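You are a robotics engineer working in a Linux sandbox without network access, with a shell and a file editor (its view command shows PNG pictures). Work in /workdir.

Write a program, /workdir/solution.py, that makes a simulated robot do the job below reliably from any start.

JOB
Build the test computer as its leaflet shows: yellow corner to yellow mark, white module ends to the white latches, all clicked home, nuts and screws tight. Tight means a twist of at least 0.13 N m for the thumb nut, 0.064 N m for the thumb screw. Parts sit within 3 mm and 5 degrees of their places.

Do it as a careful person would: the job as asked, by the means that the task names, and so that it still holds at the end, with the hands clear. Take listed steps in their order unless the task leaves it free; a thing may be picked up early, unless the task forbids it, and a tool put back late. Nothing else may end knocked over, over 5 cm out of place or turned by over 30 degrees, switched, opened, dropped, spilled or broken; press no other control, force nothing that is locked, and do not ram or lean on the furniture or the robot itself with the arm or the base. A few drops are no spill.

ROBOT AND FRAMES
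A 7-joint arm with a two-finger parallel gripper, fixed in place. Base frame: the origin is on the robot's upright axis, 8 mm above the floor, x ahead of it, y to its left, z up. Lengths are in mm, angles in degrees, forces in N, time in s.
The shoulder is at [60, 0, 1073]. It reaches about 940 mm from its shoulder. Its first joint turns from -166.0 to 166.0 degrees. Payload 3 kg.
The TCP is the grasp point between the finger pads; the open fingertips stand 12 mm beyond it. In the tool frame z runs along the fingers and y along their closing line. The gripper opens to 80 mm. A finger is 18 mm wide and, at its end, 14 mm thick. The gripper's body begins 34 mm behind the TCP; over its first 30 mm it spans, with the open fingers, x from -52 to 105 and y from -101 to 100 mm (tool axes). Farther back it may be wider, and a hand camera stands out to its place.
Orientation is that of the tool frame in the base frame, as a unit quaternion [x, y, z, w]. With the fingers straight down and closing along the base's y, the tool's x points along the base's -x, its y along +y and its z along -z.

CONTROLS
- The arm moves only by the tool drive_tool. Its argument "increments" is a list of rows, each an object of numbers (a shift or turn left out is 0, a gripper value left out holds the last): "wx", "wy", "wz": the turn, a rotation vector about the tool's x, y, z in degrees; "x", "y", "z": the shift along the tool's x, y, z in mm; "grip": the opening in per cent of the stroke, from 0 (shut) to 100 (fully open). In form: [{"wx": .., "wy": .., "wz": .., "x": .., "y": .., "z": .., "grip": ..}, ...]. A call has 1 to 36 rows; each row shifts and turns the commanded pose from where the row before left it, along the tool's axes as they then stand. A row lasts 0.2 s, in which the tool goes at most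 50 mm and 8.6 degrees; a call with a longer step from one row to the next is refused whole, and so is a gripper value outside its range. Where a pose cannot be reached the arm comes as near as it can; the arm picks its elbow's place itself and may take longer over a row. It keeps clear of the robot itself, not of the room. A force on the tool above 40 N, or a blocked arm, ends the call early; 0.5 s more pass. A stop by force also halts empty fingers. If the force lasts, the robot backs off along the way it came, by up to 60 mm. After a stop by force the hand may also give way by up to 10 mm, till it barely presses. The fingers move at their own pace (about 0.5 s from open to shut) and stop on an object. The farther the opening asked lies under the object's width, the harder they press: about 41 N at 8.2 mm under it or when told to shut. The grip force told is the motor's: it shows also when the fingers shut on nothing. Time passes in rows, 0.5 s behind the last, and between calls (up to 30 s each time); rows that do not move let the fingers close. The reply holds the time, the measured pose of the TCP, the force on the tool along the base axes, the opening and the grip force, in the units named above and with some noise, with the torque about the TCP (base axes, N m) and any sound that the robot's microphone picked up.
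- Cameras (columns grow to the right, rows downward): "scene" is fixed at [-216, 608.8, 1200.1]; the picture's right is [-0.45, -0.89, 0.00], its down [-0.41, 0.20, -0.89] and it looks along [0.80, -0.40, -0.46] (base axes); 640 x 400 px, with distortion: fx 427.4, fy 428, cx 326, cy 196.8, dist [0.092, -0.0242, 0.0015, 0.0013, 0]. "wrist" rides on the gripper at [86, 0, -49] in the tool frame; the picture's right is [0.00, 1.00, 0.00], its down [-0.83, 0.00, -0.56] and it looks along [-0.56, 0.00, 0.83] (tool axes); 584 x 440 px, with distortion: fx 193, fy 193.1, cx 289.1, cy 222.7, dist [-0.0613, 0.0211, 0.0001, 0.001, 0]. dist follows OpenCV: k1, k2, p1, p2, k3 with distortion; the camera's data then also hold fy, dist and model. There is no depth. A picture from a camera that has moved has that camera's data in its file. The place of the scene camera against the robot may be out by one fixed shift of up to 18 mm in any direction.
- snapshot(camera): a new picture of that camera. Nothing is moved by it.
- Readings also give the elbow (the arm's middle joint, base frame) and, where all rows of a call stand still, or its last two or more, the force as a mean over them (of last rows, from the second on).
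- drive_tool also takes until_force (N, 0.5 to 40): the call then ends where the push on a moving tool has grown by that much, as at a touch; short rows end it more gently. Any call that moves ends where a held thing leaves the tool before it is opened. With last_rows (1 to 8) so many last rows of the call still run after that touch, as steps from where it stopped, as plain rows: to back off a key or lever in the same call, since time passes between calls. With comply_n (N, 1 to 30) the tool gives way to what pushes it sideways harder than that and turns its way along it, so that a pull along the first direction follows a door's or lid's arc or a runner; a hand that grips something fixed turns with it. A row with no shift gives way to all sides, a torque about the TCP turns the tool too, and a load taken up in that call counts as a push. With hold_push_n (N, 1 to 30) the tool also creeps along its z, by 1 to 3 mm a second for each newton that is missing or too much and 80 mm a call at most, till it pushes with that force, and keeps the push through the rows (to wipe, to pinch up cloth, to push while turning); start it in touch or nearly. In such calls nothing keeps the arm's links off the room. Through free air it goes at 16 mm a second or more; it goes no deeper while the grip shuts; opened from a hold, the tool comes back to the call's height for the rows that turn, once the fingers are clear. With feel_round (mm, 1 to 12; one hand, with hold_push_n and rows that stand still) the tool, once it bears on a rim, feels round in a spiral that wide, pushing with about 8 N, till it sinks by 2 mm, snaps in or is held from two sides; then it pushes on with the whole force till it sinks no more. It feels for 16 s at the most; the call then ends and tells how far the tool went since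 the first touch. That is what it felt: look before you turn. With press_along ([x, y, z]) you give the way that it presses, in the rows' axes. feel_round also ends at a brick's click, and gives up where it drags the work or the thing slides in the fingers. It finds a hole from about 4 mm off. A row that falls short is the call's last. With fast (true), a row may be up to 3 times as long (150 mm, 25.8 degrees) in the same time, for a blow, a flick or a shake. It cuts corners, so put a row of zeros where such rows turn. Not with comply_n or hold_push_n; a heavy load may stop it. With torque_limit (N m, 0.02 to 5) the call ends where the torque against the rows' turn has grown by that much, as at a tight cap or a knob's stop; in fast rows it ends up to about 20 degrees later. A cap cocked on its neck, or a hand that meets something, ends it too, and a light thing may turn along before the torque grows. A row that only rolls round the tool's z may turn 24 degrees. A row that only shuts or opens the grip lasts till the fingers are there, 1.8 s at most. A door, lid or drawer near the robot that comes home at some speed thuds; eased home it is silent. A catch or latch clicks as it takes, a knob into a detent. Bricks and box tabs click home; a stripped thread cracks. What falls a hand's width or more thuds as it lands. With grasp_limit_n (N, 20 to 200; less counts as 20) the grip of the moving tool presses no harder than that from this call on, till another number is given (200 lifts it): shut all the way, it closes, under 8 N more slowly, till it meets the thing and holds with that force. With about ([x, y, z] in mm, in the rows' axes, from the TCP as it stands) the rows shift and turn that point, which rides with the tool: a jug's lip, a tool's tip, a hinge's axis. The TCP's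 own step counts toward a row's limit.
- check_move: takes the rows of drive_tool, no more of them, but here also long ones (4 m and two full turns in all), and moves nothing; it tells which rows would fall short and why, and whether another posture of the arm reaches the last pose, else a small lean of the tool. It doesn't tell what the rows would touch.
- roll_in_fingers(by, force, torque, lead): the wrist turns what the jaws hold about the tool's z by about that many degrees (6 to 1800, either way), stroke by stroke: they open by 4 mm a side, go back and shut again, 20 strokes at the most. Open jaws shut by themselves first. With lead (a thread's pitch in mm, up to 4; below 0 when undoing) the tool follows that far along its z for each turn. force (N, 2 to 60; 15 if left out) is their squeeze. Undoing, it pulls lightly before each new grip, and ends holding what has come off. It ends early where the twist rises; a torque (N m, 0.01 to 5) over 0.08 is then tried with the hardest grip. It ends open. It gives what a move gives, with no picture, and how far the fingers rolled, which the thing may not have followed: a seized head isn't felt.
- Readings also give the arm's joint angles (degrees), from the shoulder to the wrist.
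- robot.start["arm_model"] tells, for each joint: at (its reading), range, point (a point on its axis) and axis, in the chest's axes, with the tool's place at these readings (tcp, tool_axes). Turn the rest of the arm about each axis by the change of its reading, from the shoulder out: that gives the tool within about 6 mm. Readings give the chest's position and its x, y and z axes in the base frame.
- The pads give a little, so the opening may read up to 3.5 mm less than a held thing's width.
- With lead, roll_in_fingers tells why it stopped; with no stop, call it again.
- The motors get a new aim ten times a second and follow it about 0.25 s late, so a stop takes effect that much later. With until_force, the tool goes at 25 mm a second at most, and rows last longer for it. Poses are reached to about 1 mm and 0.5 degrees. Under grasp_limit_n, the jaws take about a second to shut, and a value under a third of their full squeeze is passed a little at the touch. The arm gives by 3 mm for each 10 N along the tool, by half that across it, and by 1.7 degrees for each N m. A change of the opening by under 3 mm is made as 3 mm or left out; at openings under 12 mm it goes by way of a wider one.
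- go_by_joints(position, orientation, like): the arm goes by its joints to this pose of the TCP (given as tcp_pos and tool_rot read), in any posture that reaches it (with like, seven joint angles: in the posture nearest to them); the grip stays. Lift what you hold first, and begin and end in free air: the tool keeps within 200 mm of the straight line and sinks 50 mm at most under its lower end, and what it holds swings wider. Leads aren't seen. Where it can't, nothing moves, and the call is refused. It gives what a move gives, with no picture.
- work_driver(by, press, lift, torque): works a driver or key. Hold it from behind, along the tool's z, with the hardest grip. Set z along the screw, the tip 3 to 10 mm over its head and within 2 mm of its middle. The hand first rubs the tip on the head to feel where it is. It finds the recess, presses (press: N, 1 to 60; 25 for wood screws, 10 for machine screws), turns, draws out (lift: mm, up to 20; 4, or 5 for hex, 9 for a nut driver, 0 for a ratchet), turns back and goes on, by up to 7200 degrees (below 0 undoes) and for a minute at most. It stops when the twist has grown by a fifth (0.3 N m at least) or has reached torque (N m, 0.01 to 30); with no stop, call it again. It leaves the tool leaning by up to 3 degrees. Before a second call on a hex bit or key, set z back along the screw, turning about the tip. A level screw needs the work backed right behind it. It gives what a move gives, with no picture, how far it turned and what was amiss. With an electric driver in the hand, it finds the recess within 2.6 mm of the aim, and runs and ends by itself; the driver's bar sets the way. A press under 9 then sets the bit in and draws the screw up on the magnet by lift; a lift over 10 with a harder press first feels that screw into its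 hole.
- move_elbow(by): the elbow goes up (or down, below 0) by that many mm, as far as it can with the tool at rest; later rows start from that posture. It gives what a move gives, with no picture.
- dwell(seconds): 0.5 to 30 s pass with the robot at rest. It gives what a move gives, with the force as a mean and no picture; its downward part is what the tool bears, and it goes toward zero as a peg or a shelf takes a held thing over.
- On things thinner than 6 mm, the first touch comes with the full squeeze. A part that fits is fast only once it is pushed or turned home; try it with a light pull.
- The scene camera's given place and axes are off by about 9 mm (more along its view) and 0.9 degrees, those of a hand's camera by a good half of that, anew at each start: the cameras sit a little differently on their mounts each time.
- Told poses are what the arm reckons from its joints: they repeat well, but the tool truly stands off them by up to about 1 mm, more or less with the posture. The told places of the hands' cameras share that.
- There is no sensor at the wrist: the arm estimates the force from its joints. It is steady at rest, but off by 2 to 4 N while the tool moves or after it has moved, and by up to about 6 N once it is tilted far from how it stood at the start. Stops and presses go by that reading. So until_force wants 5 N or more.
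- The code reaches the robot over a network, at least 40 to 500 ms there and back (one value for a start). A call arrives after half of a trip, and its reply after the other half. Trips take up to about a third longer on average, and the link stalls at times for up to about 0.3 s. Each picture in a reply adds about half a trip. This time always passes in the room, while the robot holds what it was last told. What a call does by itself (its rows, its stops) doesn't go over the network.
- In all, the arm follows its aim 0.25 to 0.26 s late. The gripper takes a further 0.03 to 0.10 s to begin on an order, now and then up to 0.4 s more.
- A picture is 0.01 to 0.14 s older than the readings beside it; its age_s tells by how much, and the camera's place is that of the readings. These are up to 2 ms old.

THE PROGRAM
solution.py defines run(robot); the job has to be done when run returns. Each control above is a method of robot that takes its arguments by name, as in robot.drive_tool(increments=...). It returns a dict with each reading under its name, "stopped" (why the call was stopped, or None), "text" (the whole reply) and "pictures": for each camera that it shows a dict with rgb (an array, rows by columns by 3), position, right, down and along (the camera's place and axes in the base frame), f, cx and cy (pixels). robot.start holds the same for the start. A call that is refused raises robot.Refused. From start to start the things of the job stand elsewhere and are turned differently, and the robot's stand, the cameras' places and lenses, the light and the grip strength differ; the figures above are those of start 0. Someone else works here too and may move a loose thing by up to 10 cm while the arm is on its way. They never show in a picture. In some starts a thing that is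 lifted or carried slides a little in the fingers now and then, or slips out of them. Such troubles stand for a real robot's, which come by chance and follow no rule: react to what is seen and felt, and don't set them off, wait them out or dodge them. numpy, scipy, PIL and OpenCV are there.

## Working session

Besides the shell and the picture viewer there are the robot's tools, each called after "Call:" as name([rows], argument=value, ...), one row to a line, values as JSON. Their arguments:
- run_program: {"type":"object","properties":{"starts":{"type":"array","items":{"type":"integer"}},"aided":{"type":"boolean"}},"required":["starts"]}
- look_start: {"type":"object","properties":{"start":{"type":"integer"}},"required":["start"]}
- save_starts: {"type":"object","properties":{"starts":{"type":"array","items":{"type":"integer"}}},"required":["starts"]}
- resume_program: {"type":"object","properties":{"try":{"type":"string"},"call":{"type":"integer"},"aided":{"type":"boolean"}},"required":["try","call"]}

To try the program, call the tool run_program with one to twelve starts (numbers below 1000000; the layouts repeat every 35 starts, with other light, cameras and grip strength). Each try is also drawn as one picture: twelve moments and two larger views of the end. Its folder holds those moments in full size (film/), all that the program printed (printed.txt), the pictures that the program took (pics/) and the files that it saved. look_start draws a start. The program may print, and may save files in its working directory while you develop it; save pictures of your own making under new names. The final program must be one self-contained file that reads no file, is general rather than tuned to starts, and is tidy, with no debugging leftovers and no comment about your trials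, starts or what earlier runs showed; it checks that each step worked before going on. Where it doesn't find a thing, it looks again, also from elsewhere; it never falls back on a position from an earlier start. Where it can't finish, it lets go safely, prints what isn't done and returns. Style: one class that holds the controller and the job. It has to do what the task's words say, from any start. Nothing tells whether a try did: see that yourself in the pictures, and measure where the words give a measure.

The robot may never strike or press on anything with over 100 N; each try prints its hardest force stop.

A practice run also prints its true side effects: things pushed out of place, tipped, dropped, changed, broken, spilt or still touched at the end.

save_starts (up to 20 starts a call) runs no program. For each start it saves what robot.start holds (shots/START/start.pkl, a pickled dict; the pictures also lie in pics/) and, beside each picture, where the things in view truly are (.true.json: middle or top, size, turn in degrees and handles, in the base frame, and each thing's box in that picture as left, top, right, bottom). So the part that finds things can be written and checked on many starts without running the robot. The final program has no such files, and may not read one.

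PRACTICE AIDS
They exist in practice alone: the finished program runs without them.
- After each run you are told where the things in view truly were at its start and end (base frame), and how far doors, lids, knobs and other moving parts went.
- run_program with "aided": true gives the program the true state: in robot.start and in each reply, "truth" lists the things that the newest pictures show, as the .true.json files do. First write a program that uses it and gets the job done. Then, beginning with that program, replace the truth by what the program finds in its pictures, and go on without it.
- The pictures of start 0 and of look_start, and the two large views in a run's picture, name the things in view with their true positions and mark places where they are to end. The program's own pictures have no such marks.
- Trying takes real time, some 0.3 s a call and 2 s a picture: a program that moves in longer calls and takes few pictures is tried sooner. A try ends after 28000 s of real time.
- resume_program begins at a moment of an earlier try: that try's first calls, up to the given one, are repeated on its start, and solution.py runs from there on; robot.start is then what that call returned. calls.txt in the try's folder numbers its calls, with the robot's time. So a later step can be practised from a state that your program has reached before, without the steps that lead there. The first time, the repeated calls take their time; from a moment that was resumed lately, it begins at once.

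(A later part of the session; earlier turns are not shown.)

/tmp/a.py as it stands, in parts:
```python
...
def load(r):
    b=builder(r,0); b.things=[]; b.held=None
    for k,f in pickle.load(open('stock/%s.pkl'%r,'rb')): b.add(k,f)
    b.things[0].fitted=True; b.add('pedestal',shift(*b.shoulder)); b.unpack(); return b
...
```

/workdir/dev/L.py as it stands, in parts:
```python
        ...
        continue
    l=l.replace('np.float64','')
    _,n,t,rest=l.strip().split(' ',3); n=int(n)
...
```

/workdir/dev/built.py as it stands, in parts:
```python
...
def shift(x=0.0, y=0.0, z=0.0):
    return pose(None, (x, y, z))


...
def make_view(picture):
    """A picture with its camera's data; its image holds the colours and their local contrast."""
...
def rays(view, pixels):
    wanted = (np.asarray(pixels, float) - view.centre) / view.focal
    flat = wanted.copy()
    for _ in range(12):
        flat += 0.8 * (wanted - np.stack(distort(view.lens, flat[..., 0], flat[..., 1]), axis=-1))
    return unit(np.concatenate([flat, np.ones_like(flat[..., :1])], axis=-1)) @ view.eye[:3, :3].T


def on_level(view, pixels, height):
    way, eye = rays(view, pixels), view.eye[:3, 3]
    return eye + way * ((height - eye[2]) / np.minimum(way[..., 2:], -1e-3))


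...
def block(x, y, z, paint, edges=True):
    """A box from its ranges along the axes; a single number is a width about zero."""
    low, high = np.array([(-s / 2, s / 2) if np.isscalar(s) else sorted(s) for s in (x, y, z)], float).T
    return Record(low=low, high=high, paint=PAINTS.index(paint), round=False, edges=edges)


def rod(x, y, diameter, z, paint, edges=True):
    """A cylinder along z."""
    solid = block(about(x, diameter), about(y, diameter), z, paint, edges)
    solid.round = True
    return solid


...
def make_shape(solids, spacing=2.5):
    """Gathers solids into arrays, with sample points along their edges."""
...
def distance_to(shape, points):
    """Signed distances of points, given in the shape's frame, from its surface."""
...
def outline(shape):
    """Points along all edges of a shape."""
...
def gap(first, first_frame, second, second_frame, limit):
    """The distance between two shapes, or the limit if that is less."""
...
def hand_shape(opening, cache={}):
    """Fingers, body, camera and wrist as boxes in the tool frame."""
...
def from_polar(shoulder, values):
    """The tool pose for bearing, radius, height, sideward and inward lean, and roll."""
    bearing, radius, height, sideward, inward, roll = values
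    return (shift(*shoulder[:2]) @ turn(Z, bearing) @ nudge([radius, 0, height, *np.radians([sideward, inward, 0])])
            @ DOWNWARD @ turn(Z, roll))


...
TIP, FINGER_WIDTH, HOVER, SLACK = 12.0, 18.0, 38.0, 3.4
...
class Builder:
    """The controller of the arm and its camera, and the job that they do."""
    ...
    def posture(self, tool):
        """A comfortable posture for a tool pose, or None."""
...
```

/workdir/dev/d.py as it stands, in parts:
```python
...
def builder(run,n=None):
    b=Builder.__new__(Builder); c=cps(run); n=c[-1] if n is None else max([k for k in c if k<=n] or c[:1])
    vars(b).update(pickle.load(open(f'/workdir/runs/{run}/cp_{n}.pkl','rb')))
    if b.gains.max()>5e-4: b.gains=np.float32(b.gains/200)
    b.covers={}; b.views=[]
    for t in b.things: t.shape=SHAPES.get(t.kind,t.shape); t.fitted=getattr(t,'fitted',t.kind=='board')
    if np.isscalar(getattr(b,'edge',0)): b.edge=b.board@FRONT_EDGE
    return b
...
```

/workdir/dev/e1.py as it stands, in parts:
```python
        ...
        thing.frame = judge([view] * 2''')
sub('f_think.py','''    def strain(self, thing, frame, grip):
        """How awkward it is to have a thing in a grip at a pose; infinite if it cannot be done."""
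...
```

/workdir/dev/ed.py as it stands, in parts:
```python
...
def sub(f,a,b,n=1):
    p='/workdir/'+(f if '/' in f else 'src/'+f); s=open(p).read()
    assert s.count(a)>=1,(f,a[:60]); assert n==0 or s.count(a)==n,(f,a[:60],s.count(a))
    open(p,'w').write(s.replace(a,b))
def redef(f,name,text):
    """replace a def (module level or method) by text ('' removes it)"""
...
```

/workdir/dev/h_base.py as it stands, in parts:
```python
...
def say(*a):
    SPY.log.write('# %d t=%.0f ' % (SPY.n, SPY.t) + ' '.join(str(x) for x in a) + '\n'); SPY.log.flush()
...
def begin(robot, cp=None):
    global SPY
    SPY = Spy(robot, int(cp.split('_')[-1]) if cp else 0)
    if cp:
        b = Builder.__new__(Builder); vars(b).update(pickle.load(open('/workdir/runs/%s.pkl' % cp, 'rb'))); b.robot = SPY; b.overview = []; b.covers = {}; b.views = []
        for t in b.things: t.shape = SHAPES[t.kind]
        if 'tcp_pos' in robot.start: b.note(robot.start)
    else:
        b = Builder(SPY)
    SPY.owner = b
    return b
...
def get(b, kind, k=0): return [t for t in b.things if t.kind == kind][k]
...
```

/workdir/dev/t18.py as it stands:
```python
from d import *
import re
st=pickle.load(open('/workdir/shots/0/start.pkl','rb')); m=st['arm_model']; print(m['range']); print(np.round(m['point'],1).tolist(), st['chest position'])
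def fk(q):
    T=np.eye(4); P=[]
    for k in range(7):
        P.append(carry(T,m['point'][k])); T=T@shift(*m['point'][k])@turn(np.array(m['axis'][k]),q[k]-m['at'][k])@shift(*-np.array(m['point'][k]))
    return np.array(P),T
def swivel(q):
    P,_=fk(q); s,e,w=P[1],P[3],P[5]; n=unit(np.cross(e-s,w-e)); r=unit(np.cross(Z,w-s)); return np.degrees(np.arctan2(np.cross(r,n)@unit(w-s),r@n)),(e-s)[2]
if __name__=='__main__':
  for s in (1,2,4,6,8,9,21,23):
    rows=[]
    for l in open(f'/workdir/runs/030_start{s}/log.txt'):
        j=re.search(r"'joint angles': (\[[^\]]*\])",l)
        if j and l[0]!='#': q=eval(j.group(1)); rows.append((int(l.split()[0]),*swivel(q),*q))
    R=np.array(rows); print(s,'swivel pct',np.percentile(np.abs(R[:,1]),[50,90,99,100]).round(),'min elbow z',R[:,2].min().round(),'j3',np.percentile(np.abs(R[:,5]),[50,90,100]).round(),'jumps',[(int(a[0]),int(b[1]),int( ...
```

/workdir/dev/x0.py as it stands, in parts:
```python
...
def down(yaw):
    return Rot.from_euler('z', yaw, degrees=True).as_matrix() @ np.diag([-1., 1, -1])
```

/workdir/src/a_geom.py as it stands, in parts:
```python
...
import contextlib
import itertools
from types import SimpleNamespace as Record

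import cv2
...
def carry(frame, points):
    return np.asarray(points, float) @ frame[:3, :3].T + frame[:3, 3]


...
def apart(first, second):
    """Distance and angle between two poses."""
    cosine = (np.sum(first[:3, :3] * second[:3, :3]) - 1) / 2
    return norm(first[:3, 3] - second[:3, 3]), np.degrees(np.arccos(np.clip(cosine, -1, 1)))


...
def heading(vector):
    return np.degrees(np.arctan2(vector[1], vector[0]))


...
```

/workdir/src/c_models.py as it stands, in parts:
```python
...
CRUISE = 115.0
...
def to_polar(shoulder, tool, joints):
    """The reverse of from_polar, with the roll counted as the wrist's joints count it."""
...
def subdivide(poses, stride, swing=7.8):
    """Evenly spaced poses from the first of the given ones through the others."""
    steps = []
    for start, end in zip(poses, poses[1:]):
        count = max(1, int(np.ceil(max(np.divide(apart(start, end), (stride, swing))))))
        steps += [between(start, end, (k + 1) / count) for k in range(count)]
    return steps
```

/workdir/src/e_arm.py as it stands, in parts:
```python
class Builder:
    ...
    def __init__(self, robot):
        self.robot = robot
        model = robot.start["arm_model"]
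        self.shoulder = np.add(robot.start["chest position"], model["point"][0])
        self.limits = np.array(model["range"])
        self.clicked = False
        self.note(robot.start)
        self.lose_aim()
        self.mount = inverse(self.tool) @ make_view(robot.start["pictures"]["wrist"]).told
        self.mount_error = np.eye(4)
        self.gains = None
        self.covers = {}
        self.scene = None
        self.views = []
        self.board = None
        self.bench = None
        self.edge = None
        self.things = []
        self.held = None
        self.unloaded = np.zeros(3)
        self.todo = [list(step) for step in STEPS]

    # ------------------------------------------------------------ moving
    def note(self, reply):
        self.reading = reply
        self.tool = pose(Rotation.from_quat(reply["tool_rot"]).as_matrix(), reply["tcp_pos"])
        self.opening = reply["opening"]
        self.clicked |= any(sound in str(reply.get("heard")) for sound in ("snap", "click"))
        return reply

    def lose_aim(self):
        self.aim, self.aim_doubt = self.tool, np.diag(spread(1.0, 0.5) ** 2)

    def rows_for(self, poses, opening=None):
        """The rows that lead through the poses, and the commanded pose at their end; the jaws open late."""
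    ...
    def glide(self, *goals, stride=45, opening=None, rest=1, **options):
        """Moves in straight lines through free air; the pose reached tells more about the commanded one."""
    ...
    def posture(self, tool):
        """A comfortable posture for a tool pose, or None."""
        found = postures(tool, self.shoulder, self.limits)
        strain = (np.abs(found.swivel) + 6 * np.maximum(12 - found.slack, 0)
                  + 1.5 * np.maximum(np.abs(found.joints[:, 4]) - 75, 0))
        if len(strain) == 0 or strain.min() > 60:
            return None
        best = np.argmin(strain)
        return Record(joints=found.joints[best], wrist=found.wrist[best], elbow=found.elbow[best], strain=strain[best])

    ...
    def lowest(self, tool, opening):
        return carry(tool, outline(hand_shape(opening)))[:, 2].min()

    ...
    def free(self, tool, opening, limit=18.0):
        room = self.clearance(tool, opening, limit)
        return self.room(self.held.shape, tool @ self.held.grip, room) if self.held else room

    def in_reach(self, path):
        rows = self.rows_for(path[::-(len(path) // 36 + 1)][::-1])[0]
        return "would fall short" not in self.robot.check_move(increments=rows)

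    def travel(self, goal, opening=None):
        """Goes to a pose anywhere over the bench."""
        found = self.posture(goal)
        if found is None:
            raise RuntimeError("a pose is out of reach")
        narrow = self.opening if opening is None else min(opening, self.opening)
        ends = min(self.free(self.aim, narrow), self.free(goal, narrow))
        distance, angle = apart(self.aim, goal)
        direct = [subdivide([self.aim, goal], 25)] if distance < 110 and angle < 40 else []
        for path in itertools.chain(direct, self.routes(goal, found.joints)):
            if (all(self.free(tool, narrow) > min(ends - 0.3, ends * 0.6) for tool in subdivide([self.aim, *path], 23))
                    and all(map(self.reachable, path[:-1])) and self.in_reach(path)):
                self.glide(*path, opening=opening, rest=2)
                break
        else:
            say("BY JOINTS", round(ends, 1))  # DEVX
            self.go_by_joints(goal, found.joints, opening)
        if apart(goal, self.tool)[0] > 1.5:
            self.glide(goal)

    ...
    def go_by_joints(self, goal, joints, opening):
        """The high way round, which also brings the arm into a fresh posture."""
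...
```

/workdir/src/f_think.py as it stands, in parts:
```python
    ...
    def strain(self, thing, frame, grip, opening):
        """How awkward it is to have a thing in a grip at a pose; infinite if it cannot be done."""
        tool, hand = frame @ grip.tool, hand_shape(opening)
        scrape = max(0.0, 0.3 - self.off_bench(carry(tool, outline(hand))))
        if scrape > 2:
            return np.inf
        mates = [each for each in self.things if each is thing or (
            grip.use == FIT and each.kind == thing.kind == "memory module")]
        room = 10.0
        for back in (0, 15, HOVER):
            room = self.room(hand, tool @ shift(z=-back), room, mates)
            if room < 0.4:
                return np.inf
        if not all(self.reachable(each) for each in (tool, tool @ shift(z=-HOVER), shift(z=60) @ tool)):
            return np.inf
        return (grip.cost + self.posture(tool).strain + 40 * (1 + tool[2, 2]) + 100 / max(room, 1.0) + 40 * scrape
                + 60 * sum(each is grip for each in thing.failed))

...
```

View /workdir/v/a.png

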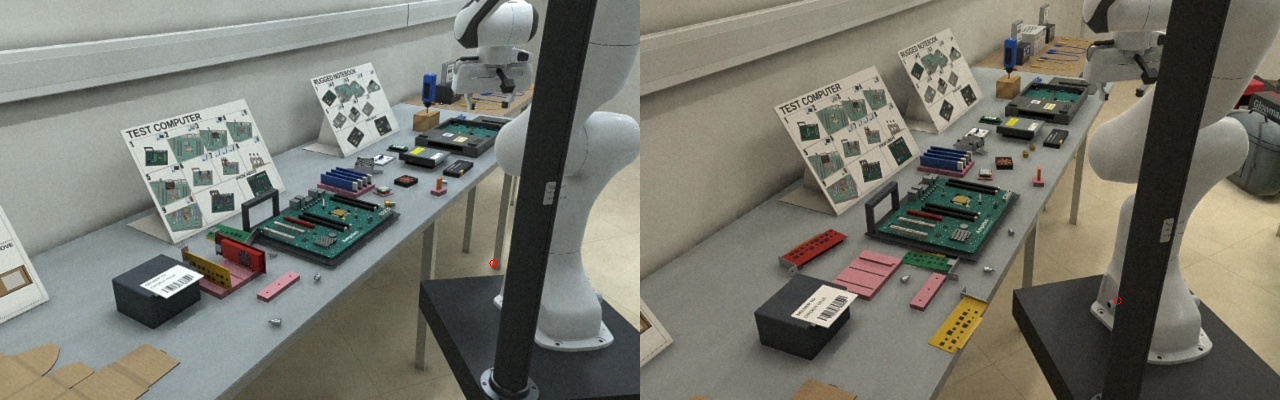

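```bash
cd /workdir/dev && python3 - <<'E'
from d import *
V={s:make_view(pickle.load(open(f'/workdir/shots/{s}/start.pkl','rb'))['pictures']['scene']) for s in (7,29)}
print(on_level(V[7],[(512,385),(421,281),(494,276),(445,399)],740))
print(on_level(V[29],[(1013-640,290),(1098-640,275),(1060-640,399)],740))
for s,ps in ((7,[(524,200),(558,200)]),(29,[(1135-640,200),(1180-640,200)])):
    r=rays(V[s],ps); e=V[s].eye[:3,3]; print(s,[ (e+w*(-200-e[0])/w[0]).round() for w in r])
E
sed -n 1,60p t15.py
```

```text
[[-180.22  150.41  740.  ]
 [ 132.55  200.88  740.  ]
 [ 130.5    37.11  740.  ]
 [-195.32  268.3   740.  ]]
[[ 150.19  231.36  740.  ]
 [ 151.73   40.11  740.  ]
 [-121.48  248.53  740.  ]]
7 [array([-200.,  191., 1080.]), array([-200.,  143., 1077.])]
29 [array([-200.,  229., 1147.]), array([-200.,  171., 1138.])]
from d import *
from multiprocessing import Pool
def seats(b,kind,k):
    B=b.board
    place,step={'processor':([SOCKET],360),'heat sink':([SINK_SEAT],180),'thumb nut':([(x,y,14.3) for x,y in STUDS],20),'cooler fan':([(55,-5,44.4)],180),'memory module':(MODULE_SLOTS,360),'thumb screw':([(x,y,64.7) for x,y in SCREW_HOLES],20),'boot stick':([PORT],180),**{c:([v]*3,360) for c,v in CARD_SLOTS.items()}}[kind]
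    return [B@shift(*place[k])@turn(Z,a) for a in range(0,360,step)]
def why(b,t):
    import collections
    c=collections.Counter()
    for g in GRIPS[t.kind]:
        tool=t.frame@g.tool; h=hand_shape(g.opening)
        if b.off_bench(carry(tool,outline(h)))<0.2: continue
        o=[x.kind[:9] for x in b.things if x is not t and x.frame is not None and min(gap(h,tool@shift(z=-k),x.shape,x.frame,5) for k in (0,15,38))<0.4]
        c[o[0] if o else 'posture' if not all(b.posture(e) for e in (tool,tool@shift(z=-38),shift(z=60)@tool)) else 'joint' if b.strain(t,t.frame,g)==np.inf else 'ok']+=1
    p=carry(t.frame,t.shape.middle)
    return '%s%s r%d %s'%(t.kind,np.round(carry(inverse(b.board),p)).astype(int),norm((p-b.shoulder)[:2]),dict(c))
def job(r):
    b=builder(r,0); b.things=[]; b.held=None
    for k,f in pickle.load(open('stock/%s.pkl'%r,'rb')): b.add(k,f)
    b.things[0].fitted=True; b.add('pedestal',shift(*b.shoulder)); b.unpack(); out=r[9:]; t00=time.time()
    for kinds in (['processor'],['heat sink'],['thumb nut'],['cooler fan'],['memory module'],list(CARD_SLOTS),['thumb screw'],['boot stick']):
        T=[t for t in b.things if t.kind in kinds and t.frame is not None]; k=0; n=0
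        while T and n<12:
            n+=1
            T.sort(key=lambda t:min([p[0]+60*(p[1].use!=FIT) for p in itertools.islice(b.picks(t,t.frame),3)] or [1e9]))
            m=next((m for m in (b.plan(t,seats(b,t.kind,k)) for t in T) if m),None)
            s=not m and next((s for s in map(b.plan_shove,T) if s),None)
            if s: s.thing.frame=shift(*s.push*(1-6/norm(s.push)))@s.thing.frame; out+=' SHOVE(%s %s op%d c%d)'%(s.thing.kind,np.round(s.push@b.board[:3,:2]),s.opening,s.cost); continue
            if not m: out+=' FAIL:'+','.join(why(b,t) for t in T); break
            t=m.thing; t.frame=m.goal
            if m.final: t.fitted=True; k+=1; T=[x for x in T if x is not t]
            if not m.final or 'card' in t.kind or m.cost>200: out+=' %s%s%d'%(t.kind.split()[-1 if 'thumb' in t.kind else 0][:3],'=' if m.final else '>',m.cost)
            if not m.final and 'card' in t.kind: out+='[y%d c%d @%d,%d]'%(m.grip.tool[1,3],m.grip.cost,*(inverse(b.board)@m.goal)[:2,3])
        for t in T: t.frame=None
    print(out,'%.0fs'%(time.time()-t00),flush=True)
R=[r for r in SURVEYS if r.split('start')[1] in sys.argv[1:]] or SURVEYS
if __name__=='__main__': Pool(2).map(job,R,1)
```

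```bash
cd /workdir/dev && export OMP_NUM_THREADS=1 OPENBLAS_NUM_THREADS=1 && cat > t20.py <<'E'
from d import *
import re
sh,lim,out=pickle.load(open('/workdir/runs/031_start6/probe.pkl','rb')); b=Builder.__new__(Builder); b.shoulder=sh; b.limits=lim
S={'plate':make_shape([block((-330, 95), 480, (-400, -333), "any", False)],25),'col':make_shape([rod(0, 0, 210, (-330, 80), "any", False)],25),'post':make_shape([rod(-260, 190, 50, (-330, 600), "any", False)],25)}
rows=[]
for vals,txt in out:
    if not txt: continue
    m=re.search(r'\(row (\d+): ([^;]*)',txt); k=int(m.group(1))-1; why=m.group(2)
    if 'body' not in why or k<10: continue
    T=from_polar(sh,vals[k]); p=b.posture(T)
    if not p: continue
    rows.append([gap(s,shift(*sh),hand_shape(80),T,300) for s in S.values()]+[distance_to(s,(p.wrist-sh)[None])[0] for s in S.values()]+[distance_to(S['post'],np.array([p.elbow-sh,(p.elbow+p.wrist)/2-sh])).min(),p.joints[3],p.joints[5],p.strain])
R=np.array(rows); print(len(R)); print('hand: plate col post | wrist: plate col post | elbow post, j4, j6, strain')
ok=(R[:,:3].min(1)>25)&(R[:,3:6].min(1)>95)&(R[:,6]>95)
print(R[ok].astype(int))
for c in range(6): print(c,np.sort(R[R[:,:6].__sub__([25,25,25,95,95,95]).argmin(1)==c][:,c]).astype(int))
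E
python3 t20.py
```

```text
94
hand: plate col post | wrist: plate col post | elbow post, j4, j6, strain
[[104  50 300 277 157 467 355 162  70  11]
 [120  66  73 338 182 133 160 160  80   2]
 [162  60 106 347 220 125 117 153 101  11]
 [197 118  60 431 192 105 179 156  88   0]
 [ 85  92 300 228 206 500 456 147  69  15]
 [160  60  83 350 200 128 154 157 103   1]
 [165  80 300 350 151 451 302 166  57  27]
 [163  91 129 350 140 202 232 168  22  43]
 [ 70  93  57 272 126 243 283 169  10  59]
 [169 144  78 382 233 105 131 150  97   0]
 [168  85 105 385 130 233 236 169  56  47]
 [116  89 300 330 132 533 346 169  31  58]
 [ 92  46 300 292 137 470 429 166  63  44]]
0 [-32 -31 -26 -24 -22 -20 -18 -14 -14 -12 -12 -10  -9  -6  -6  -5  -4   1   4   6  14  44  85]
1 [-49 -46 -46 -41 -37 -32 -31 -29 -28 -26 -23 -22 -21 -21 -20 -19 -19 -18 -16 -13 -10  -8  -2   3   7  17  46  50  80]
2 [-17 -14 -12 -11  -9  -8  -8  -8  -2   5   6  13  14  23]
3 []
4 [ 64 108 126 130 132 140]
5 [  8  11  20  55  62  63  64  67  76  84  85  85  90  90  92  94  98 105 105 125 128 133]
```

```bash
cd /workdir/dev && export OMP_NUM_THREADS=1 OPENBLAS_NUM_THREADS=1 && python3 t18.py | tail -8; grep "^#" ../runs/031_start6/log.txt | cut -c1-260; grep -c "BY JOINTS" ../runs/030_start*/log.txt
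```

```text
1 swivel pct [ 5. 14. 30. 38.] min elbow z 20.0 j3 [10. 23. 44.] jumps [(305, 0, 27), (717, 4, 30)]
2 swivel pct [14. 32. 78. 79.] min elbow z -12.0 j3 [ 29.  56. 164.] jumps [(99, -8, -31), (165, -13, -39), (851, 8, 44), (897, 17, 72), (1112, 2, 31), (1128, -2, 31)]
4 swivel pct [14. 80. 83. 83.] min elbow z 27.0 j3 [ 31.  86. 112.] jumps [(139, 1, 27), (169, 22, 52), (241, 8, 42), (583, -1, 29), (775, 17, 42), (941, 6, 52)]
6 swivel pct [ 7. 14. 26. 35.] min elbow z 10.0 j3 [18. 36. 52.] jumps [(100, -7, -31), (145, -11, -34)]
8 swivel pct [ 9. 23. 41. 41.] min elbow z 5.0 j3 [19. 32. 51.] jumps [(112, -10, -33), (919, 0, 41)]
9 swivel pct [ 4. 17. 46. 55.] min elbow z 11.0 j3 [11. 34. 76.] jumps [(181, -11, -53), (634, 1, 25)]
21 swivel pct [ 8. 25. 44. 46.] min elbow z 52.0 j3 [18. 38. 71.] jumps [(100, -12, -39), (179, -20, -43), (330, -1, 41), (343, 0, 44)]
23 swivel pct [ 6. 23. 43. 43.] min elbow z -7.0 j3 [14. 34. 59.] jumps [(100, -6, -31), (302, -14, -43), (1066, 0, -25)]
# 2 t=105 -60 [153.0, -164.1, 1340.2] [94.5, -36.3, -75.7, 127.3, -38.2, 68.3, 28.3] t: 105.1
# 3 t=107 300 [113.1, -35.2, 1393.0] [61.6, -10.6, -50.0, 129.4, -9.5, 57.9, 7.1] t: 106.9
# 4 t=109 -120 [184.0, -220.1, 1280.1] [101.1, -52.9, -75.7, 125.5, -51.9, 79.1, 37.5] t: 109.1
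# 5 t=110 20 [179.0, -213.3, 1289.9] [100.1, -50.3, -75.9, 125.7, -49.9, 77.3, 36.2] t: 110.2
# 6 t=112 300 [118.8, -61.1, 1388.1] [74.9, -14.8, -62.2, 129.2, -15.3, 58.9, 11.5] t: 112.0
# 7 t=113 300 [113.0, -35.8, 1393.0] [62.1, -10.6, -50.4, 129.4, -9.7, 57.9, 7.2] t: 113.3
# 8 t=119 [107.0, -267.9, 1254.0] [82.5, -57.7, -80.3, 142.4, -24.6, 35.8, -141.4]
# 9 t=122 [87.9, -23.0, 1398.1] [22.7, -10.5, -22.9, 139.1, 53.9, 50.3, -196.2] t: 121.5
../runs/030_start1/log.txt:0
../runs/030_start2/log.txt:20
../runs/030_start21/log.txt:1
../runs/030_start23/log.txt:0
../runs/030_start4/log.txt:29
../runs/030_start6/log.txt:28
../runs/030_start8/log.txt:0
../runs/030_start9/log.txt:0
```

```bash
cd /workdir/dev && export OMP_NUM_THREADS=1 OPENBLAS_NUM_THREADS=1 && cat t17.py; cat t16.py; cat ih.py; python3 t17.py | cut -c1-220 | tail -40
```

```text
from d import *
TN={'memory module':'long memory module'}
cases=[]
for r in sorted(x.split('/')[-1] for p in sys.argv[1:] for x in glob.glob('/workdir/runs/'+p+'*')):
    S=shots(r); g0=None; prev=None
    for i,s in enumerate(S):
        if not s['held']: g0=None; continue
        if s['cam']!='wrist': continue
        kind,g=s['held']; new=g0 is None
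        if new: g0=g; prev=np.zeros(3); b=builder(r,s['n'])
        p=s['pic']; told=pose(np.column_stack([p['right'],p['down'],p['along']]),p['position']); tool=told@inverse(b.mount)
        T=[t for t in s['truth'] if t['name']==TN.get(kind,kind)]
        if not T: continue
        c=carry(tool@g0,SHAPES[kind].middle); T=min(T,key=lambda t:norm(c-t['centre'])); e=(T['centre']-c)@tool[:3,:3]
        cases.append((r,s['n'],kind,new))
        if norm(e-prev)>2.0: print(r[9:],s['n'],kind,'first' if new else '','moved',np.round(e-prev,1),'gravity',np.round(-tool[2,:3],1),'tilt',T['tilt'])
        prev=e
print(len(cases),sum(c[3] for c in cases))
from d import *
r='028_start8'; S={s['n']:s for s in shots(r)}; ims=[]
for n in (216,219,222,382,385,388):
    b=builder(r,n); v=view(b,S[n]); kind,g=S[216 if n<300 else 382]['held']; sh=SHAPES[kind]; tool=v.tool
    T=min([t for t in v.truth if t['name']==kind],key=lambda t:norm(np.array(t['centre'])-tool[:3,3]))
    for name,sp in (('firm',spread((0.6,0.05,0.6),(0.05,0.8,0.05))),('firm y',spread((0.6,0.5,0.6),(0.5,0.8,0.5))),('loose',spread((3,0.05,3),(0.05,6,0.05))),('loose y',spread((3,0.5,3),(0.5,6,0.5)))):
        f,s=max((fit_shape([v],sh,tool@sl@g,sp,anchor=tool,reaches=(5,3,2,1.5) if 'firm' in name else (12,8,5,3,2,1.5)) for sl in ([np.eye(4)] if 'firm' in name else (np.eye(4), shift(z=4), shift(3), shift(-3), turn(Y, 8), turn(Y, -8)))),key=lambda x:x[1])
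        st=step_of(inverse(tool)@f@inverse(g)); print(n,name,round(s,2),st[:3],np.degrees(st[3:]),'err tool',(carry(f,sh.middle)-T['centre'])@tool[:3,:3])
        if name in('firm','loose') and n in (216,222,388): ims.append(draw(v,sh,f,330))
sheet(ims,3)
from d import *
ims=[];L=[]
for a in sys.argv[1:]:
    r,ns=a.split(':'); S={s['n']:s for s in shots(r)}
    for n in map(int,ns.split(',')):
        b=builder(r,n); n=min(S,key=lambda k:abs(k-n)); v=view(b,S[n])
        if v.held: kind,g=v.held; ims.append(draw(v,SHAPES[kind],(v.tool if S[n]['cam']=='wrist' else view(b,S[n-1]).tool)@g,330,pad=25))
        else: ims.append(cv2.resize(rgb(v),(330,249),interpolation=cv2.INTER_AREA))
        L.append(r[9:]+':%d'%n)
sheet(ims,min(4,len(ims)),labels=L)
0 0
```

```bash
cd /workdir/dev && export OMP_NUM_THREADS=1 OPENBLAS_NUM_THREADS=1 && python3 t17.py 028 030 | cut -c1-220 | tail -40; grep -h "left the tool" ../runs/030_start*/log.txt | grep -v "^#" | wc -l;  for s in 1 2 4 6 8 9 21 23; do echo $s $(grep "MISHAP" ../runs/030_start$s/log.txt | grep -c "left the\|slipped"); done
```

```text
6 353 thumb nut first moved [ 0.9 -0.6 -2.4] gravity [-0.8  0.   0.7] tilt 90
6 357 thumb nut  moved [0.1 1.1 2. ] gravity [ 0.7 -0.   0.8] tilt 2
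1 118 heat sink  moved [-0.7 -0.3  4.7] gravity [-0.  0.  1.] tilt 0
1 524 cooler fan first moved [ 0.1 -0.2  3.3] gravity [0. 0. 1.] tilt 0
1 770 sound card  moved [1.2 0.4 2.9] gravity [0. 0. 1.] tilt 4
1 903 graphics card first moved [-0.8  0.5  2.8] gravity [-0.3 -0.1  1. ] tilt 90
2 608 memory module  moved [0.2 0.1 3.5] gravity [0. 0. 1.] tilt 0
2 1026 sound card  moved [-0.6  0.8  3.3] gravity [-0.1 -0.   1. ] tilt 90
23 116 heat sink first moved [-0.5  3.  -0.5] gravity [-0.5  0.1  0.9] tilt 0
23 148 heat sink first moved [-1.3  0.7 -4.9] gravity [0. 0. 1.] tilt 0
23 300 heat sink first moved [-3.1 -0.1 -5.8] gravity [ 0.3 -0.1  0.9] tilt 0
23 556 thumb nut  moved [2.2 0.1 0.5] gravity [ 0.7 -0.   0.8] tilt 0
4 419 thumb nut  moved [-1.8 -0.3  0.8] gravity [ 0.7 -0.   0.8] tilt 7
8 1189 thumb screw first moved [ 8.7 -1.3 -1.5] gravity [0. 0. 1.] tilt 90
9 117 heat sink  moved [ 0.2 -0.4  2.1] gravity [0. 0. 1.] tilt 3
9 363 thumb nut first moved [ 0.4  2.6 -0.4] gravity [-0.  0.  1.] tilt 89
9 408 thumb nut  moved [0.9 0.3 2.5] gravity [-0.8 -0.   0.6] tilt 8
447 151
9
1 2
2 0
4 3
6 2
8 0
9 1
21 0
23 1
```

```bash
cd /workdir && git status 2>/dev/null | head -3; mkdir -p bak && cp -r src bak/src_031 && grep -n "pedestal" src/*.py | cut -c1-160 && grep -n "def travel" -A3 src/e_arm.py
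```

```text
src/c_models.py:97:    "pedestal": make_shape([block((-230, 140), 320, (-600, -330), "any", False), rod(0, 0, 210, (-330, 80), "any", False)], 25),
src/f_sight.py:157:                if thing.frame is not None and thing.kind not in ("other work", "pedestal")
src/f_sight.py:222:        self.add("pedestal", shift(*self.shoulder))
153:    def travel(self, goal, opening=None):
154-        """Goes to a pose anywhere over the bench."""
155-        found = self.posture(goal)
156-        if found is None:
```

```bash
cd /workdir && for s in 8 23; do grep "^#" runs/030_start$s/log.txt | awk '/PLAN/{k=$0} /CHECKPOINT over/{print; kind=$NF} (/ peg | press |eased|in hand thumb screw/) && k ~ /thumb screw|boot stick/' | sed -e 's/ T \[.*op/ op/' -e 's/t=[0-9]* //' -e 's/np.float64//g' -e 's/  */ /g' | cut -c1-125 | head -64; done
```

```text
# 95 CHECKPOINT over processor
# 162 CHECKPOINT over heat sink
# 238 CHECKPOINT over thumb nut
# 388 CHECKPOINT over thumb nut
# 541 CHECKPOINT over cooler fan
# 582 CHECKPOINT over memory module
# 628 CHECKPOINT over memory module
# 673 CHECKPOINT over memory module
# 718 CHECKPOINT over memory module
# 763 CHECKPOINT over sound card
# 807 CHECKPOINT over graphics card
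# 851 CHECKPOINT over network card
# 889 in hand thumb screw 12.8 False [((0.5), '-0.2 -0.4 -0.1d'), ((0.53), '-1.8 0.7 -3.4d')] ERR [ 0.2 -1.6 0.8] yaw 13.0 ti
# 892 in hand thumb screw 12.8 False [((0.34), '-0.2 -0.1 0.0d'), ((0.43), '-1.8 0.8 -0.3d')] ERR [-0.7 -0.9 0.8] yaw -25.0 t
# 896 press [-0.6 -0.9 0.2] ypr [-0.2 -0. 0.1] F [-0.1, -1.12, 2.23] op 12.5 {}
# 917 in hand thumb screw 12.8 False [((0.33), '-0.3 -0.5 -0.2d'), ((0.35), '-2.7 1.8 -3.8d')] ERR [0.4 0.3 1.6] yaw -6.0 til
# 920 in hand thumb screw 12.8 False [((0.3), '0.1 0.2 0.0d'), ((0.35), '-2.8 3.5 -3.0d')] ERR [0.9 0.1 1.3] yaw 26.0 tilt 0 
# 922 CHECKPOINT over thumb screw
# 923 in hand thumb screw 12.8 True [((0.3), '0.1 0.2 0.1d'), ((0.36), '-2.9 3.2 -2.2d')] ERR [-3.4 -0.7 0.1] yaw 26.0 tilt 0
# 924 peg 0 0 [-0. -0.3 7.5] ypr [ 0.1 -0.2 -0. ] F [-1.01, -2.83, 5.7] op 12.8 {}
# 926 peg -1 0 [-0.9 -0.2 7.5] ypr [ 0.1 -0.2 -0. ] F [-1.5, -2.43, 5.75] op 12.8 {}
# 928 peg 0 -1 [-0.2 -1.6 7.6] ypr [ 0.1 -0.2 -0. ] F [-1.14, -1.59, 6.57] op 12.8 {}
# 930 peg 0 1 [-0.3 0.7 7.6] ypr [ 0.1 -0.2 -0. ] F [-3.38, -3.73, 6.33] op 12.8 {}
# 932 peg 1 0 [ 1.1 -0. 6. ] ypr [-0. -0.1 -0.1] F [-3.31, -2.61, 6.09] op 12.8 {}
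# 934 peg -1 -1 [-0.8 -1.1 7.5] ypr [ 0.1 -0.2 -0. ] F [-2.47, -1.76, 5.41] op 12.8 {}
# 936 peg -1 1 [-1.2 0.8 7.4] ypr [-0. -0.2 0. ] F [-0.82, -4.19, 5.88] op 12.8 {}
# 938 peg 1 -1 [ 0.9 -1.1 7.7] ypr [ 0.1 -0.2 -0. ] F [-1.15, -3.38, 5.74] op 12.8 {}
# 940 peg 1 1 [0.7 1.1 7.5] ypr [ 0.1 -0.2 -0. ] F [0.52, -3.72, 5.99] op 12.8 {}
# 942 peg -2 0 [-1.8 -0.5 7.5] ypr [ 0.1 -0.2 -0. ] F [-0.69, -4.38, 6.7] op 12.8 {}
# 944 peg 0 -2 [ 0. -1.6 7.7] ypr [ 0.1 -0.2 -0. ] F [-1.33, -2.51, 6.03] op 12.8 {}
# 946 peg 0 2 [-0.4 2.2 7.5] ypr [-0. -0.2 0. ] F [0.03, -5.5, 6.4] op 12.8 {}
# 948 peg 2 0 [ 2.5 -0.1 5. ] ypr [ 0.1 -0.1 -0.1] F [-3.55, -1.27, 0.44] op 12.8 {}
# 949 press [ 2.5 -0.1 5. ] ypr [ 0.1 -0.1 -0.1] F [-3.61, -2.37, 4.33] op 12.8 {}
# 950 eased [ 2.5 -0.1 5. ] ypr [-0.1 -0.1 -0.2] F [-2.52, -1.19, -0.21] op 12.8 {}
# 991 in hand thumb screw 12.5 False [((0.48), '0.0 -0.0 -0.1d'), ((0.47), '0.5 -0.1 -0.8d')] ERR [ 0.1 -0.6 1.1] yaw 94.0 ti
# 994 in hand thumb screw 12.5 False [((0.47), '-0.0 0.2 0.1d'), ((0.52), '-0.5 0.5 2.3d')] ERR [ 0. -0.3 0.7] yaw 178.0 tilt
# 1018 in hand thumb screw 12.5 True [((0.28), '-0.1 -0.2 -0.1d'), ((0.39), '-4.4 2.0 -0.7d')] ERR [-0.1 0.4 -4.7] yaw 170.0 
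# 1021 in hand thumb screw 12.5 False [((0.37), '0.2 0.3 0.1d'), ((0.4), '-2.8 1.8 0.5d')] ERR [-4.5 -0.7 0.2] yaw -4.0 tilt 
# 1023 CHECKPOINT over thumb screw
# 1024 in hand thumb screw 12.5 False [((0.37), '0.1 0.1 0.0d'), ((0.41), '0.4 0.9 -5.9d')] ERR [-4.5 -0.6 0.5] yaw -4.0 tilt
# 1025 peg 0 0 [0.1 0.1 7.8] ypr [-0.1 -0.2 -0. ] F [-0.43, -2.55, 7.71] op 12.5 {}
# 1027 peg -1 0 [-1. -0.4 7.4] ypr [-0.1 -0.2 -0. ] F [-1.96, -3.48, 7.88] op 12.5 {}
# 1029 peg 0 -1 [-0.5 -1.4 7.7] ypr [-0.1 -0.2 -0. ] F [-2.02, -3.8, 7.94] op 12.5 {}
# 1031 peg 0 1 [-0.5 1.2 7.8] ypr [-0.1 -0.2 -0. ] F [-3.69, -3.76, 9.21] op 12.5 {}
# 1033 peg 1 0 [ 0.7 -0.3 7.7] ypr [-0.1 -0.2 -0. ] F [-2.48, -2.99, 7.73] op 12.5 {}
# 1035 peg -1 -1 [-0.5 -1.2 7.5] ypr [-0.1 -0.2 -0. ] F [-1.25, -4.03, 7.55] op 12.5 {}
# 1037 peg -1 1 [-1.4 0.8 7.7] ypr [-0.1 -0.2 -0. ] F [-2.26, -3.93, 8.33] op 12.5 {}
# 1039 peg 1 -1 [ 0.6 -1.1 7.6] ypr [-0.1 -0.2 -0. ] F [-1.89, -3.74, 7.31] op 12.5 {}
# 1041 peg 1 1 [0.7 0.7 7.6] ypr [-0.1 -0.2 -0. ] F [-1.87, -4.52, 7.88] op 12.5 {}
# 1043 peg -2 0 [-2.6 -0.4 7.7] ypr [-0.1 0.1 -0.1] F [0.34, -1.91, 6.69] op 12.8 {}
# 1045 peg 0 -2 [-0.3 -2.4 7.8] ypr [-0.1 -0.2 -0. ] F [-3.29, -2.89, 9.82] op 12.8 {}
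# 1047 peg 0 2 [-0.4 2. 7.7] ypr [-0.1 -0.2 -0. ] F [-2.02, -3.69, 7.72] op 12.8 {}
# 1049 peg 2 0 [ 2. -0.4 7.6] ypr [-0.1 -0.2 -0. ] F [-3.36, -3.43, 9.43] op 12.8 {}
# 1052 eased [-1.2 -0. 7.8] ypr [-0.2 0.1 0. ] F [-1.52, -1.63, -0.74] op 12.8 {}
# 1054 in hand thumb screw 12.8 True [((0.33), '0.1 0.0 0.0d'), ((0.39), '-3.8 1.6 0.5d')] ERR [-8.4 -1. 1.6] yaw -5.0 tilt 1
# 1056 CHECKPOINT over thumb screw
# 1057 in hand thumb screw 12.8 False [((0.4), '0.0 0.0 0.0d'), ((0.42), '2.0 -0.7 -1.1d')] ERR [-8.1 -0.4 2.1] yaw -5.0 tilt
# 1058 peg 0 0 [-0.1 0.3 8.6] ypr [-0. -0.3 0.1] F [-2.82, -5.14, 8.54] op 12.8 {}
# 1060 peg -1 0 [-1.1 -0.2 8.5] ypr [-0. -0.3 0.1] F [-2.23, -3.37, 8.42] op 12.8 {}
# 1062 peg 0 -1 [-0.1 -1. 8.7] ypr [-0. -0.3 0.1] F [-2.25, -4.45, 8.51] op 12.8 {}
# 1064 peg 0 1 [-0.1 1.3 8.5] ypr [-0. -0.3 0. ] F [-2.85, -5.6, 8.45] op 12.8 {}
# 1066 peg 1 0 [0.4 0.1 8.5] ypr [-0. -0.2 0.1] F [-3.49, -4.6, 8.95] op 12.8 {}
# 1068 peg -1 -1 [-1.3 -0.9 8.8] ypr [-0. -0.3 0.1] F [-2.65, -3.28, 10.48] op 12.8 {}
# 1070 peg -1 1 [-1. 0.6 8.6] ypr [-0. -0.3 0.1] F [-2.73, -5.19, 8.99] op 12.8 {}
# 82 CHECKPOINT over processor
# 153 CHECKPOINT over heat sink
# 162 CHECKPOINT over heat sink
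# 171 CHECKPOINT over heat sink
# 179 CHECKPOINT over heat sink
# 334 CHECKPOINT over heat sink
# 406 CHECKPOINT over thumb nut
# 558 CHECKPOINT over thumb nut
# 711 CHECKPOINT over cooler fan
# 752 CHECKPOINT over memory module
# 802 CHECKPOINT over memory module
# 848 CHECKPOINT over memory module
# 894 CHECKPOINT over memory module
# 938 CHECKPOINT over sound card
# 982 CHECKPOINT over network card
# 1026 CHECKPOINT over graphics card
# 1064 in hand thumb screw 12.9 False [((0.28), '-0.1 -0.3 -0.1d'), ((0.5), '-4.4 1.2 0.6d')] ERR [ 0.9 -0. -0.1] yaw -177.0 
# 1067 in hand thumb screw 12.9 True [((0.36), '-0.3 -0.4 0.0d'), ((0.49), '-1.1 -0.5 7.4d')] ERR [-0.5 0.4 -0.5] yaw 9.0 til
# 1091 in hand thumb screw 12.9 False [((0.31), '-0.0 0.1 -0.0d'), ((0.36), '-4.5 2.8 -1.2d')] ERR [ 0.5 -0.1 1.5] yaw 13.0 t
# 1094 in hand thumb screw 12.8 False [((0.39), '0.1 0.3 -0.0d'), ((0.48), '-2.7 2.9 -4.2d')] ERR [ 1.8 -0.4 -0.1] yaw 53.0 t
# 1096 CHECKPOINT over thumb screw
# 1097 in hand thumb screw 12.8 False [((0.39), '-0.1 0.1 -0.0d'), ((0.49), '-2.7 2.7 -4.7d')] ERR [ 1.7 -0.5 0.1] yaw 53.0 t
# 1098 peg 0 0 [-0.9 -0.1 4.7] ypr [-0.1 -0. 0.1] F [3.94, -0.19, 2.41] op 12.8 {}
# 1099 press [-0.9 -0.2 4.7] ypr [-0. -0. 0.1] F [1.81, -4.84, 5.98] op 12.8 {}
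# 1100 eased [-0.9 -0.1 4.7] ypr [-0.1 -0. 0.1] F [3.55, -0.99, 0.73] op 12.8 {}
# 1141 in hand thumb screw 12.8 False [((0.25), '0.3 0.4 -0.0d'), ((0.29), '-2.5 1.9 -2.2d')] ERR [ 1.1 -0.8 0.4] yaw 28.0 ti
# 1144 in hand thumb screw 12.8 True [((0.22), '0.0 0.0 -0.0d'), ((0.28), '-2.9 1.5 -3.1d')] ERR [-0.1 2.2 -2.8] yaw 9.0 tilt
# 1148 press [ 1.2 -0.5 0.1] ypr [ 0. -0.3 -0.1] F [2.04, 0.03, 0.47] op 12.8 {}
# 1149 press [ 2.6 -0.4 0.1] ypr [ 0. -0.3 -0.1] F [2.3, -0.52, 0.15] op 12.8 {}
# 1150 press [ 2.6 -0.3 0.1] ypr [-0.2 -0.3 -0. ] F [3.3, -0.84, 3.48] op 12.8 {}
# 1171 in hand thumb screw 12.9 False [((0.39), '-0.3 -0.6 -0.1d'), ((0.41), '0.6 -1.1 -0.8d')] ERR [ 0.7 0.3 -1.6] yaw 9.0 t
# 1174 in hand thumb screw 12.6 False [((0.38), '0.0 -0.0 0.0d'), ((0.42), '-1.7 1.8 -2.1d')] ERR [-1.5 0.3 1.1] yaw 25.0 til
# 1176 CHECKPOINT over thumb screw
# 1177 in hand thumb screw 12.6 False [((0.36), '0.0 -0.0 0.0d'), ((0.35), '-1.6 1.7 -2.0d')] ERR [-1.1 0.2 0.6] yaw 25.0 til
# 1178 peg 0 0 [ 0.3 -0.1 4.9] ypr [-0.3 -0.1 0.2] F [2.77, -1.55, 3.0] op 12.8 {}
# 1179 press [ 0.3 -0.1 4.9] ypr [-0.3 -0.1 0.2] F [2.28, -2.64, 5.9] op 12.8 {}
# 1180 eased [ 0.3 -0.1 4.9] ypr [-0.3 -0.1 0.2] F [3.45, -1.49, 1.03] op 12.8 {}
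```

```bash
cd /workdir/dev && cat > e4.py <<'E'
from ed import *
sub('a_geom.py',"import itertools\n","import itertools\nimport re\n")
sub('c_models.py','''    "pedestal": make_shape([block((-230, 140), 320, (-600, -330), "any", False), rod(0, 0, 210, (-330, 80), "any", False)], 25),
''','''    "pedestal": make_shape([block((-330, 110), 510, (-600, -320), "any", False),
                            rod(0, 0, 250, (-330, 80), "any", False), rod(-260, 190, 110, (-330, 600), "any", False)], 25),
''')
sub('e_arm.py','''                  + 1.5 * np.maximum(np.abs(found.joints[:, 4]) - 75, 0))''','''                  + np.maximum(np.abs(found.joints[:, 3:5]) - (155, 75), 0) @ (6, 1.5))''')
redef('e_arm.py','routes','''
    def cruising(self, tool, lift=0.0):
        """A pose, raised till the hand and what it holds are above all that stands on the bench."""
        low = self.lowest(tool, self.opening)
        if self.held:
            low = min(low, carry(tool @ self.held.grip, outline(self.held.shape))[:, 2].min())
        return shift(z=max(0, self.bench + CRUISE + lift - low)) @ tool

    def route(self, goal, lift, inward):
        """A way to a pose that leads up, round the shoulder and down."""
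        ends = [to_polar(self.shoulder, self.aim, self.reading["joint angles"]),
                to_polar(self.shoulder, goal, self.posture(goal).joints)]
        shares = np.linspace(0, 1, 41)
        values = ends[0] + shares[:, None] * (ends[1] - ends[0])
        values[:, 1] -= inward * np.minimum(1, 3 * np.sin(np.pi * shares))
        path = subdivide([self.aim, *(self.cruising(from_polar(self.shoulder, each), lift) for each in values), goal], 7, 1.3)
        kept = [self.aim]
        for tool, following in zip(path, path[1:]):
            if max(np.divide(apart(kept[-1], following), (44, 7.7))) > 1:
                kept.append(tool)
        return kept[1:] + [goal]
''')
redef('e_arm.py','in_reach','''
    def raise_elbow(self):
        """Turning the tool lets the elbow sag; this puts it back up."""
        found = self.posture(self.aim)
        if found is None or found.elbow[2] - self.reading["elbow"][2] > 15:
            with contextlib.suppress(self.robot.Refused):
                self.note(self.robot.move_elbow(by=300))

    def follow(self, path, opening):
        """Follows a path as far as the arm can, leg by leg; tells whether it got to the end."""
        while path:
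            short = self.robot.check_move(increments=self.rows_for(path[:34])[0]).get("would fall short")
            count = int(re.search(r"\\d+", short).group()) - 3 if short else 34
            if short: say("SHORT", len(path), short[:150])  # DEVX
            if count < 3:
                return False
            leg, path = path[:count], path[count:]
            self.glide(*leg, opening=None if path and (opening or 0) > self.opening else opening, rest=2)
            self.raise_elbow()
        return True

    def find_way(self, goal, opening):
        """Tries one free way to a pose after another, the shortest first."""
        for detour in (None, (0, 0), (40, 0), (0, -60), (40, 70), (90, 130), (150, 60), (40, -130)):
            distance, angle = apart(self.aim, goal)
            if detour or (distance < 110 and angle < 40):
                path = self.route(goal, *detour) if detour else subdivide([self.aim, goal], 25)
                narrow = self.opening if opening is None else min(opening, self.opening)
                ends = min(self.free(self.aim, narrow), self.free(goal, narrow))
                if (all(self.free(tool, narrow) > min(ends - 0.3, ends * 0.6) for tool in subdivide([self.aim, *path], 23))
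                        and all(map(self.reachable, path[:-1])) and self.follow(path, opening)):
                    return True
        return False
''')
redef('e_arm.py','travel','''
    def travel(self, goal, opening=None):
        """Goes to a pose anywhere over the bench, if need be by way of a fresh posture."""
        if self.posture(goal) is None or not (
                self.find_way(goal, opening) or (self.go_home() and self.find_way(goal, opening))):
            raise RuntimeError("a pose is out of reach")
        if apart(goal, self.tool)[0] > 1.5:
            self.glide(goal)
''')
redef('e_arm.py','aloft','')
redef('e_arm.py','go_by_joints','''
    def go_home(self):
        """Goes to a pose high over the bench, and there into a comfortable posture."""
        say("GO HOME")  # DEVX
        bearing = np.clip(heading(self.aim[:3, 3] - self.shoulder), -20, 70)
        home = from_polar(self.shoulder, (bearing, 480, self.bench + 330, 0, 0, -45))
        if not self.find_way(home, None):
            return False
        with contextlib.suppress(self.robot.Refused):
            self.note(self.robot.go_by_joints(position=home[:3, 3].tolist(), like=self.posture(home).joints.tolist(),
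                                              orientation=Rotation.from_matrix(home[:3, :3]).as_quat().tolist()))
            self.lose_aim()
        return True
''')
sub('f_think.py',"(tool, tool @ shift(z=-HOVER), shift(z=60) @ tool)):","(tool, tool @ shift(z=-HOVER), self.cruising(shift(z=60) @ tool))):")
sub('f_think.py','''        if scrape > 2:
''','''        setbacks = sum(np.all(np.less(apart(tool, each), (12, 20))) for each in self.setbacks)
        if scrape > 2 or setbacks > 2:
''')
sub('f_think.py',"60 * sum(each is grip for each in thing.failed))","60 * setbacks)")
sub('e_arm.py',"        self.unloaded = np.zeros(3)\n","        self.unloaded = np.zeros(3)\n        self.setbacks = []\n")
sub('dev/d.py',"b.covers={}; b.views=[]","b.covers={}; b.views=[]; b.setbacks=getattr(b,'setbacks',[])")
sub('dev/h_base.py',"b.covers = {}; b.views = []","b.covers = {}; b.views = []; b.setbacks = getattr(b, 'setbacks', [])")
E
python3 e4.py && cd .. && python3 dev/build.py && cd dev && export OMP_NUM_THREADS=1 OPENBLAS_NUM_THREADS=1 && time python3 t15.py 2>&1 | cut -c1-330
```

```text
< truncated: earlier output is in /tmp/bash_jobs.1000/6cf8feef2e38/stdout >
0 hea>52 nut>304 FAIL:thumb nut[396 139 -14] r890 {'posture': 211, 'memory mo': 40, 'leaflet': 13, 'other wor': 12, 'flanks': 6} gra=21 sou=22 net>218[y19 c15 @-402,-162] net=148 scr>167 scr>164 scr>190 71s
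2 nut>123 nut>234 gra>248[y18 c0 @419,-152] gra>244[y20 c0 @419,-152] gra>244[y20 c0 @419,-152] gra>244[y20 c0 @419,-152] gra>244[y20 c0 @419,-152] gra>244[y20 c0 @419,-152] gra>244[y20 c0 @419,-152] gra>244[y20 c0 @419,-152] gra>244[y20 c0 @419,-152] gra>244[y20 c0 @419,-152] gra>244[y20 c0 @419,-152] gra>244[y20 c0 @419,-152] 
3 nut>115 nut=210 net=20 sou=20 gra>328[y92 c70 @361,-152] gra=161 scr>157 scr>161 scr>158 17s
4 nut>116 nut>118 gra=21 sou=22 net>488[y77 c110 @449,-156] net>288[y20 c15 @449,-156] net>288[y20 c15 @449,-156] net>288[y20 c15 @449,-156] net>288[y20 c15 @449,-156] net>288[y20 c15 @449,-156] net>288[y20 c15 @449,-156] net>288[y20 c15 @449,-156] net>288[y20 c15 @449,-156] net>288[y20 c15 @449,-156] scr>166 scr>210 scr>350 46s
5 hea>176 nut>95 gra=22 net>289[y90 c70 @402,-162] net=125 sou>294[y19 c15 @449,-149] sou>267[y20 c15 @449,-149] sou>267[y20 c15 @449,-149] sou>267[y20 c15 @449,-149] sou>267[y20 c15 @449,-149] sou>267[y20 c15 @449,-149] sou>267[y20 c15 @449,-149] sou>267[y20 c15 @449,-149] sou>267[y20 c15 @449,-149] scr>154 scr>168 scr>229 51s
6 nut>110 sou=21 gra=80 net>286[y20 c15 @449,-156] net>285[y19 c15 @449,-156] net>285[y19 c15 @449,-156] net>285[y19 c15 @449,-156] net>285[y19 c15 @449,-156] net>285[y19 c15 @449,-156] net>285[y19 c15 @449,-156] net>285[y19 c15 @449,-156] net>285[y19 c15 @449,-156] net>285[y19 c15 @449,-156] scr>154 scr>198 scr>210 53s
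8 hea>52 nut>116 nut>228 sou=22 gra=25 net=49 scr>161 scr>161 scr>199 20s
7 nut>116 nut>133 gra=21 sou=25 net>487[y77 c110 @-222,-162] net>325[y55 c34 @-222,-162] net>325[y55 c34 @-222,-162] net>325[y55 c34 @-222,-162] net>325[y55 c34 @-222,-162] net>325[y55 c34 @-222,-162] net>325[y55 c34 @-222,-162] net>325[y55 c34 @-222,-162] net>325[y55 c34 @-222,-162] net>325[y55 c34 @-222,-162] scr>162 scr>217 5
10 nut>97 FAIL:thumb nut[329 253  -6] r830 {} gra=25 net=48 sou>254[y20 c15 @-370,-157] sou>253[y20 c15 @-370,-157] sou>253[y20 c15 @-370,-157] sou>253[y20 c15 @-370,-157] sou>253[y20 c15 @-370,-157] sou>253[y20 c15 @-370,-157] sou>253[y20 c15 @-370,-157] sou>253[y20 c15 @-370,-157] sou>253[y20 c15 @-370,-157] sou>253[y20 c15 @-
9 hea>162 nut>82 nut>235 gra>249[y21 c0 @389,-152] gra>245[y20 c0 @389,-152] gra>245[y20 c0 @389,-152] gra>245[y20 c0 @389,-152] gra>245[y20 c0 @389,-152] gra>245[y20 c0 @389,-152] gra>245[y20 c0 @389,-152] gra>245[y20 c0 @389,-152] gra>245[y20 c0 @389,-152] gra>245[y20 c0 @389,-152] gra>245[y20 c0 @389,-152] gra>245[y20 c0 @389
11 hea>446 nut>187 nut>244 sou=21 net=29 gra=92 scr>155 scr>156 scr>155 22s
12 nut>118 nut>116 sou=23 gra=85 net>421[y90 c70 @389,-156] net=260 scr>154 scr>158 scr>155 20s
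13 nut>116 nut>130 gra=24 net=48 sou>498[y77 c110 @-400,-157] sou=126 scr>164 scr>212 scr>296 27s
22 nut>135 nut>125 sou=21 gra=25 net=48 scr>180 scr>274 scr>186 17s
14 hea>52 nut>174 nut>143 sou=21 net>169[y20 c15 @-402,-162] net=117 gra>361[y77 c110 @-341,-159] gra=119 scr>197 scr>306 FAIL:thumb screw[-61 180 -15] r672 {'board': 270, 'leaflet': 12} 76s
15 hea>206 SHOVE(thumb nut [-25. -44.] op4 c1) SHOVE(thumb nut [-25. -44.] op4 c16) SHOVE(thumb nut [-25. -44.] op4 c0) SHOVE(thumb nut [-25. -44.] op4 c0) SHOVE(thumb nut [-25. -44.] op4 c0) SHOVE(thumb nut [-49. -13.] op4 c0) SHOVE(thumb nut [-51.   0.] op4 c0) SHOVE(thumb nut [-51.   0.] op4 c1) SHOVE(thumb nut [-51.   0.] op
17 nut>127 nut>239 sou=26 net=23 gra>413[y77 c110 @-311,-159] gra=139 scr>159 scr>159 scr>167 21s
18 hea>54 nut>100 nut>105 gra=25 net=47 sou>365[y77 c110 @-400,-157] sou=112 scr>194 21s
16 nut>108 nut>113 gra=22 sou>280[y19 c15 @449,-150] sou>277[y20 c15 @449,-150] sou>277[y20 c15 @449,-150] sou>277[y20 c15 @449,-150] sou>277[y20 c15 @449,-150] sou>277[y20 c15 @449,-150] sou>277[y20 c15 @449,-150] sou>277[y20 c15 @449,-150] sou>277[y20 c15 @449,-150] s
Still running in the background as job /tmp/bash_jobs.1000/6cf8feef2e38 (pid 13934).
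```

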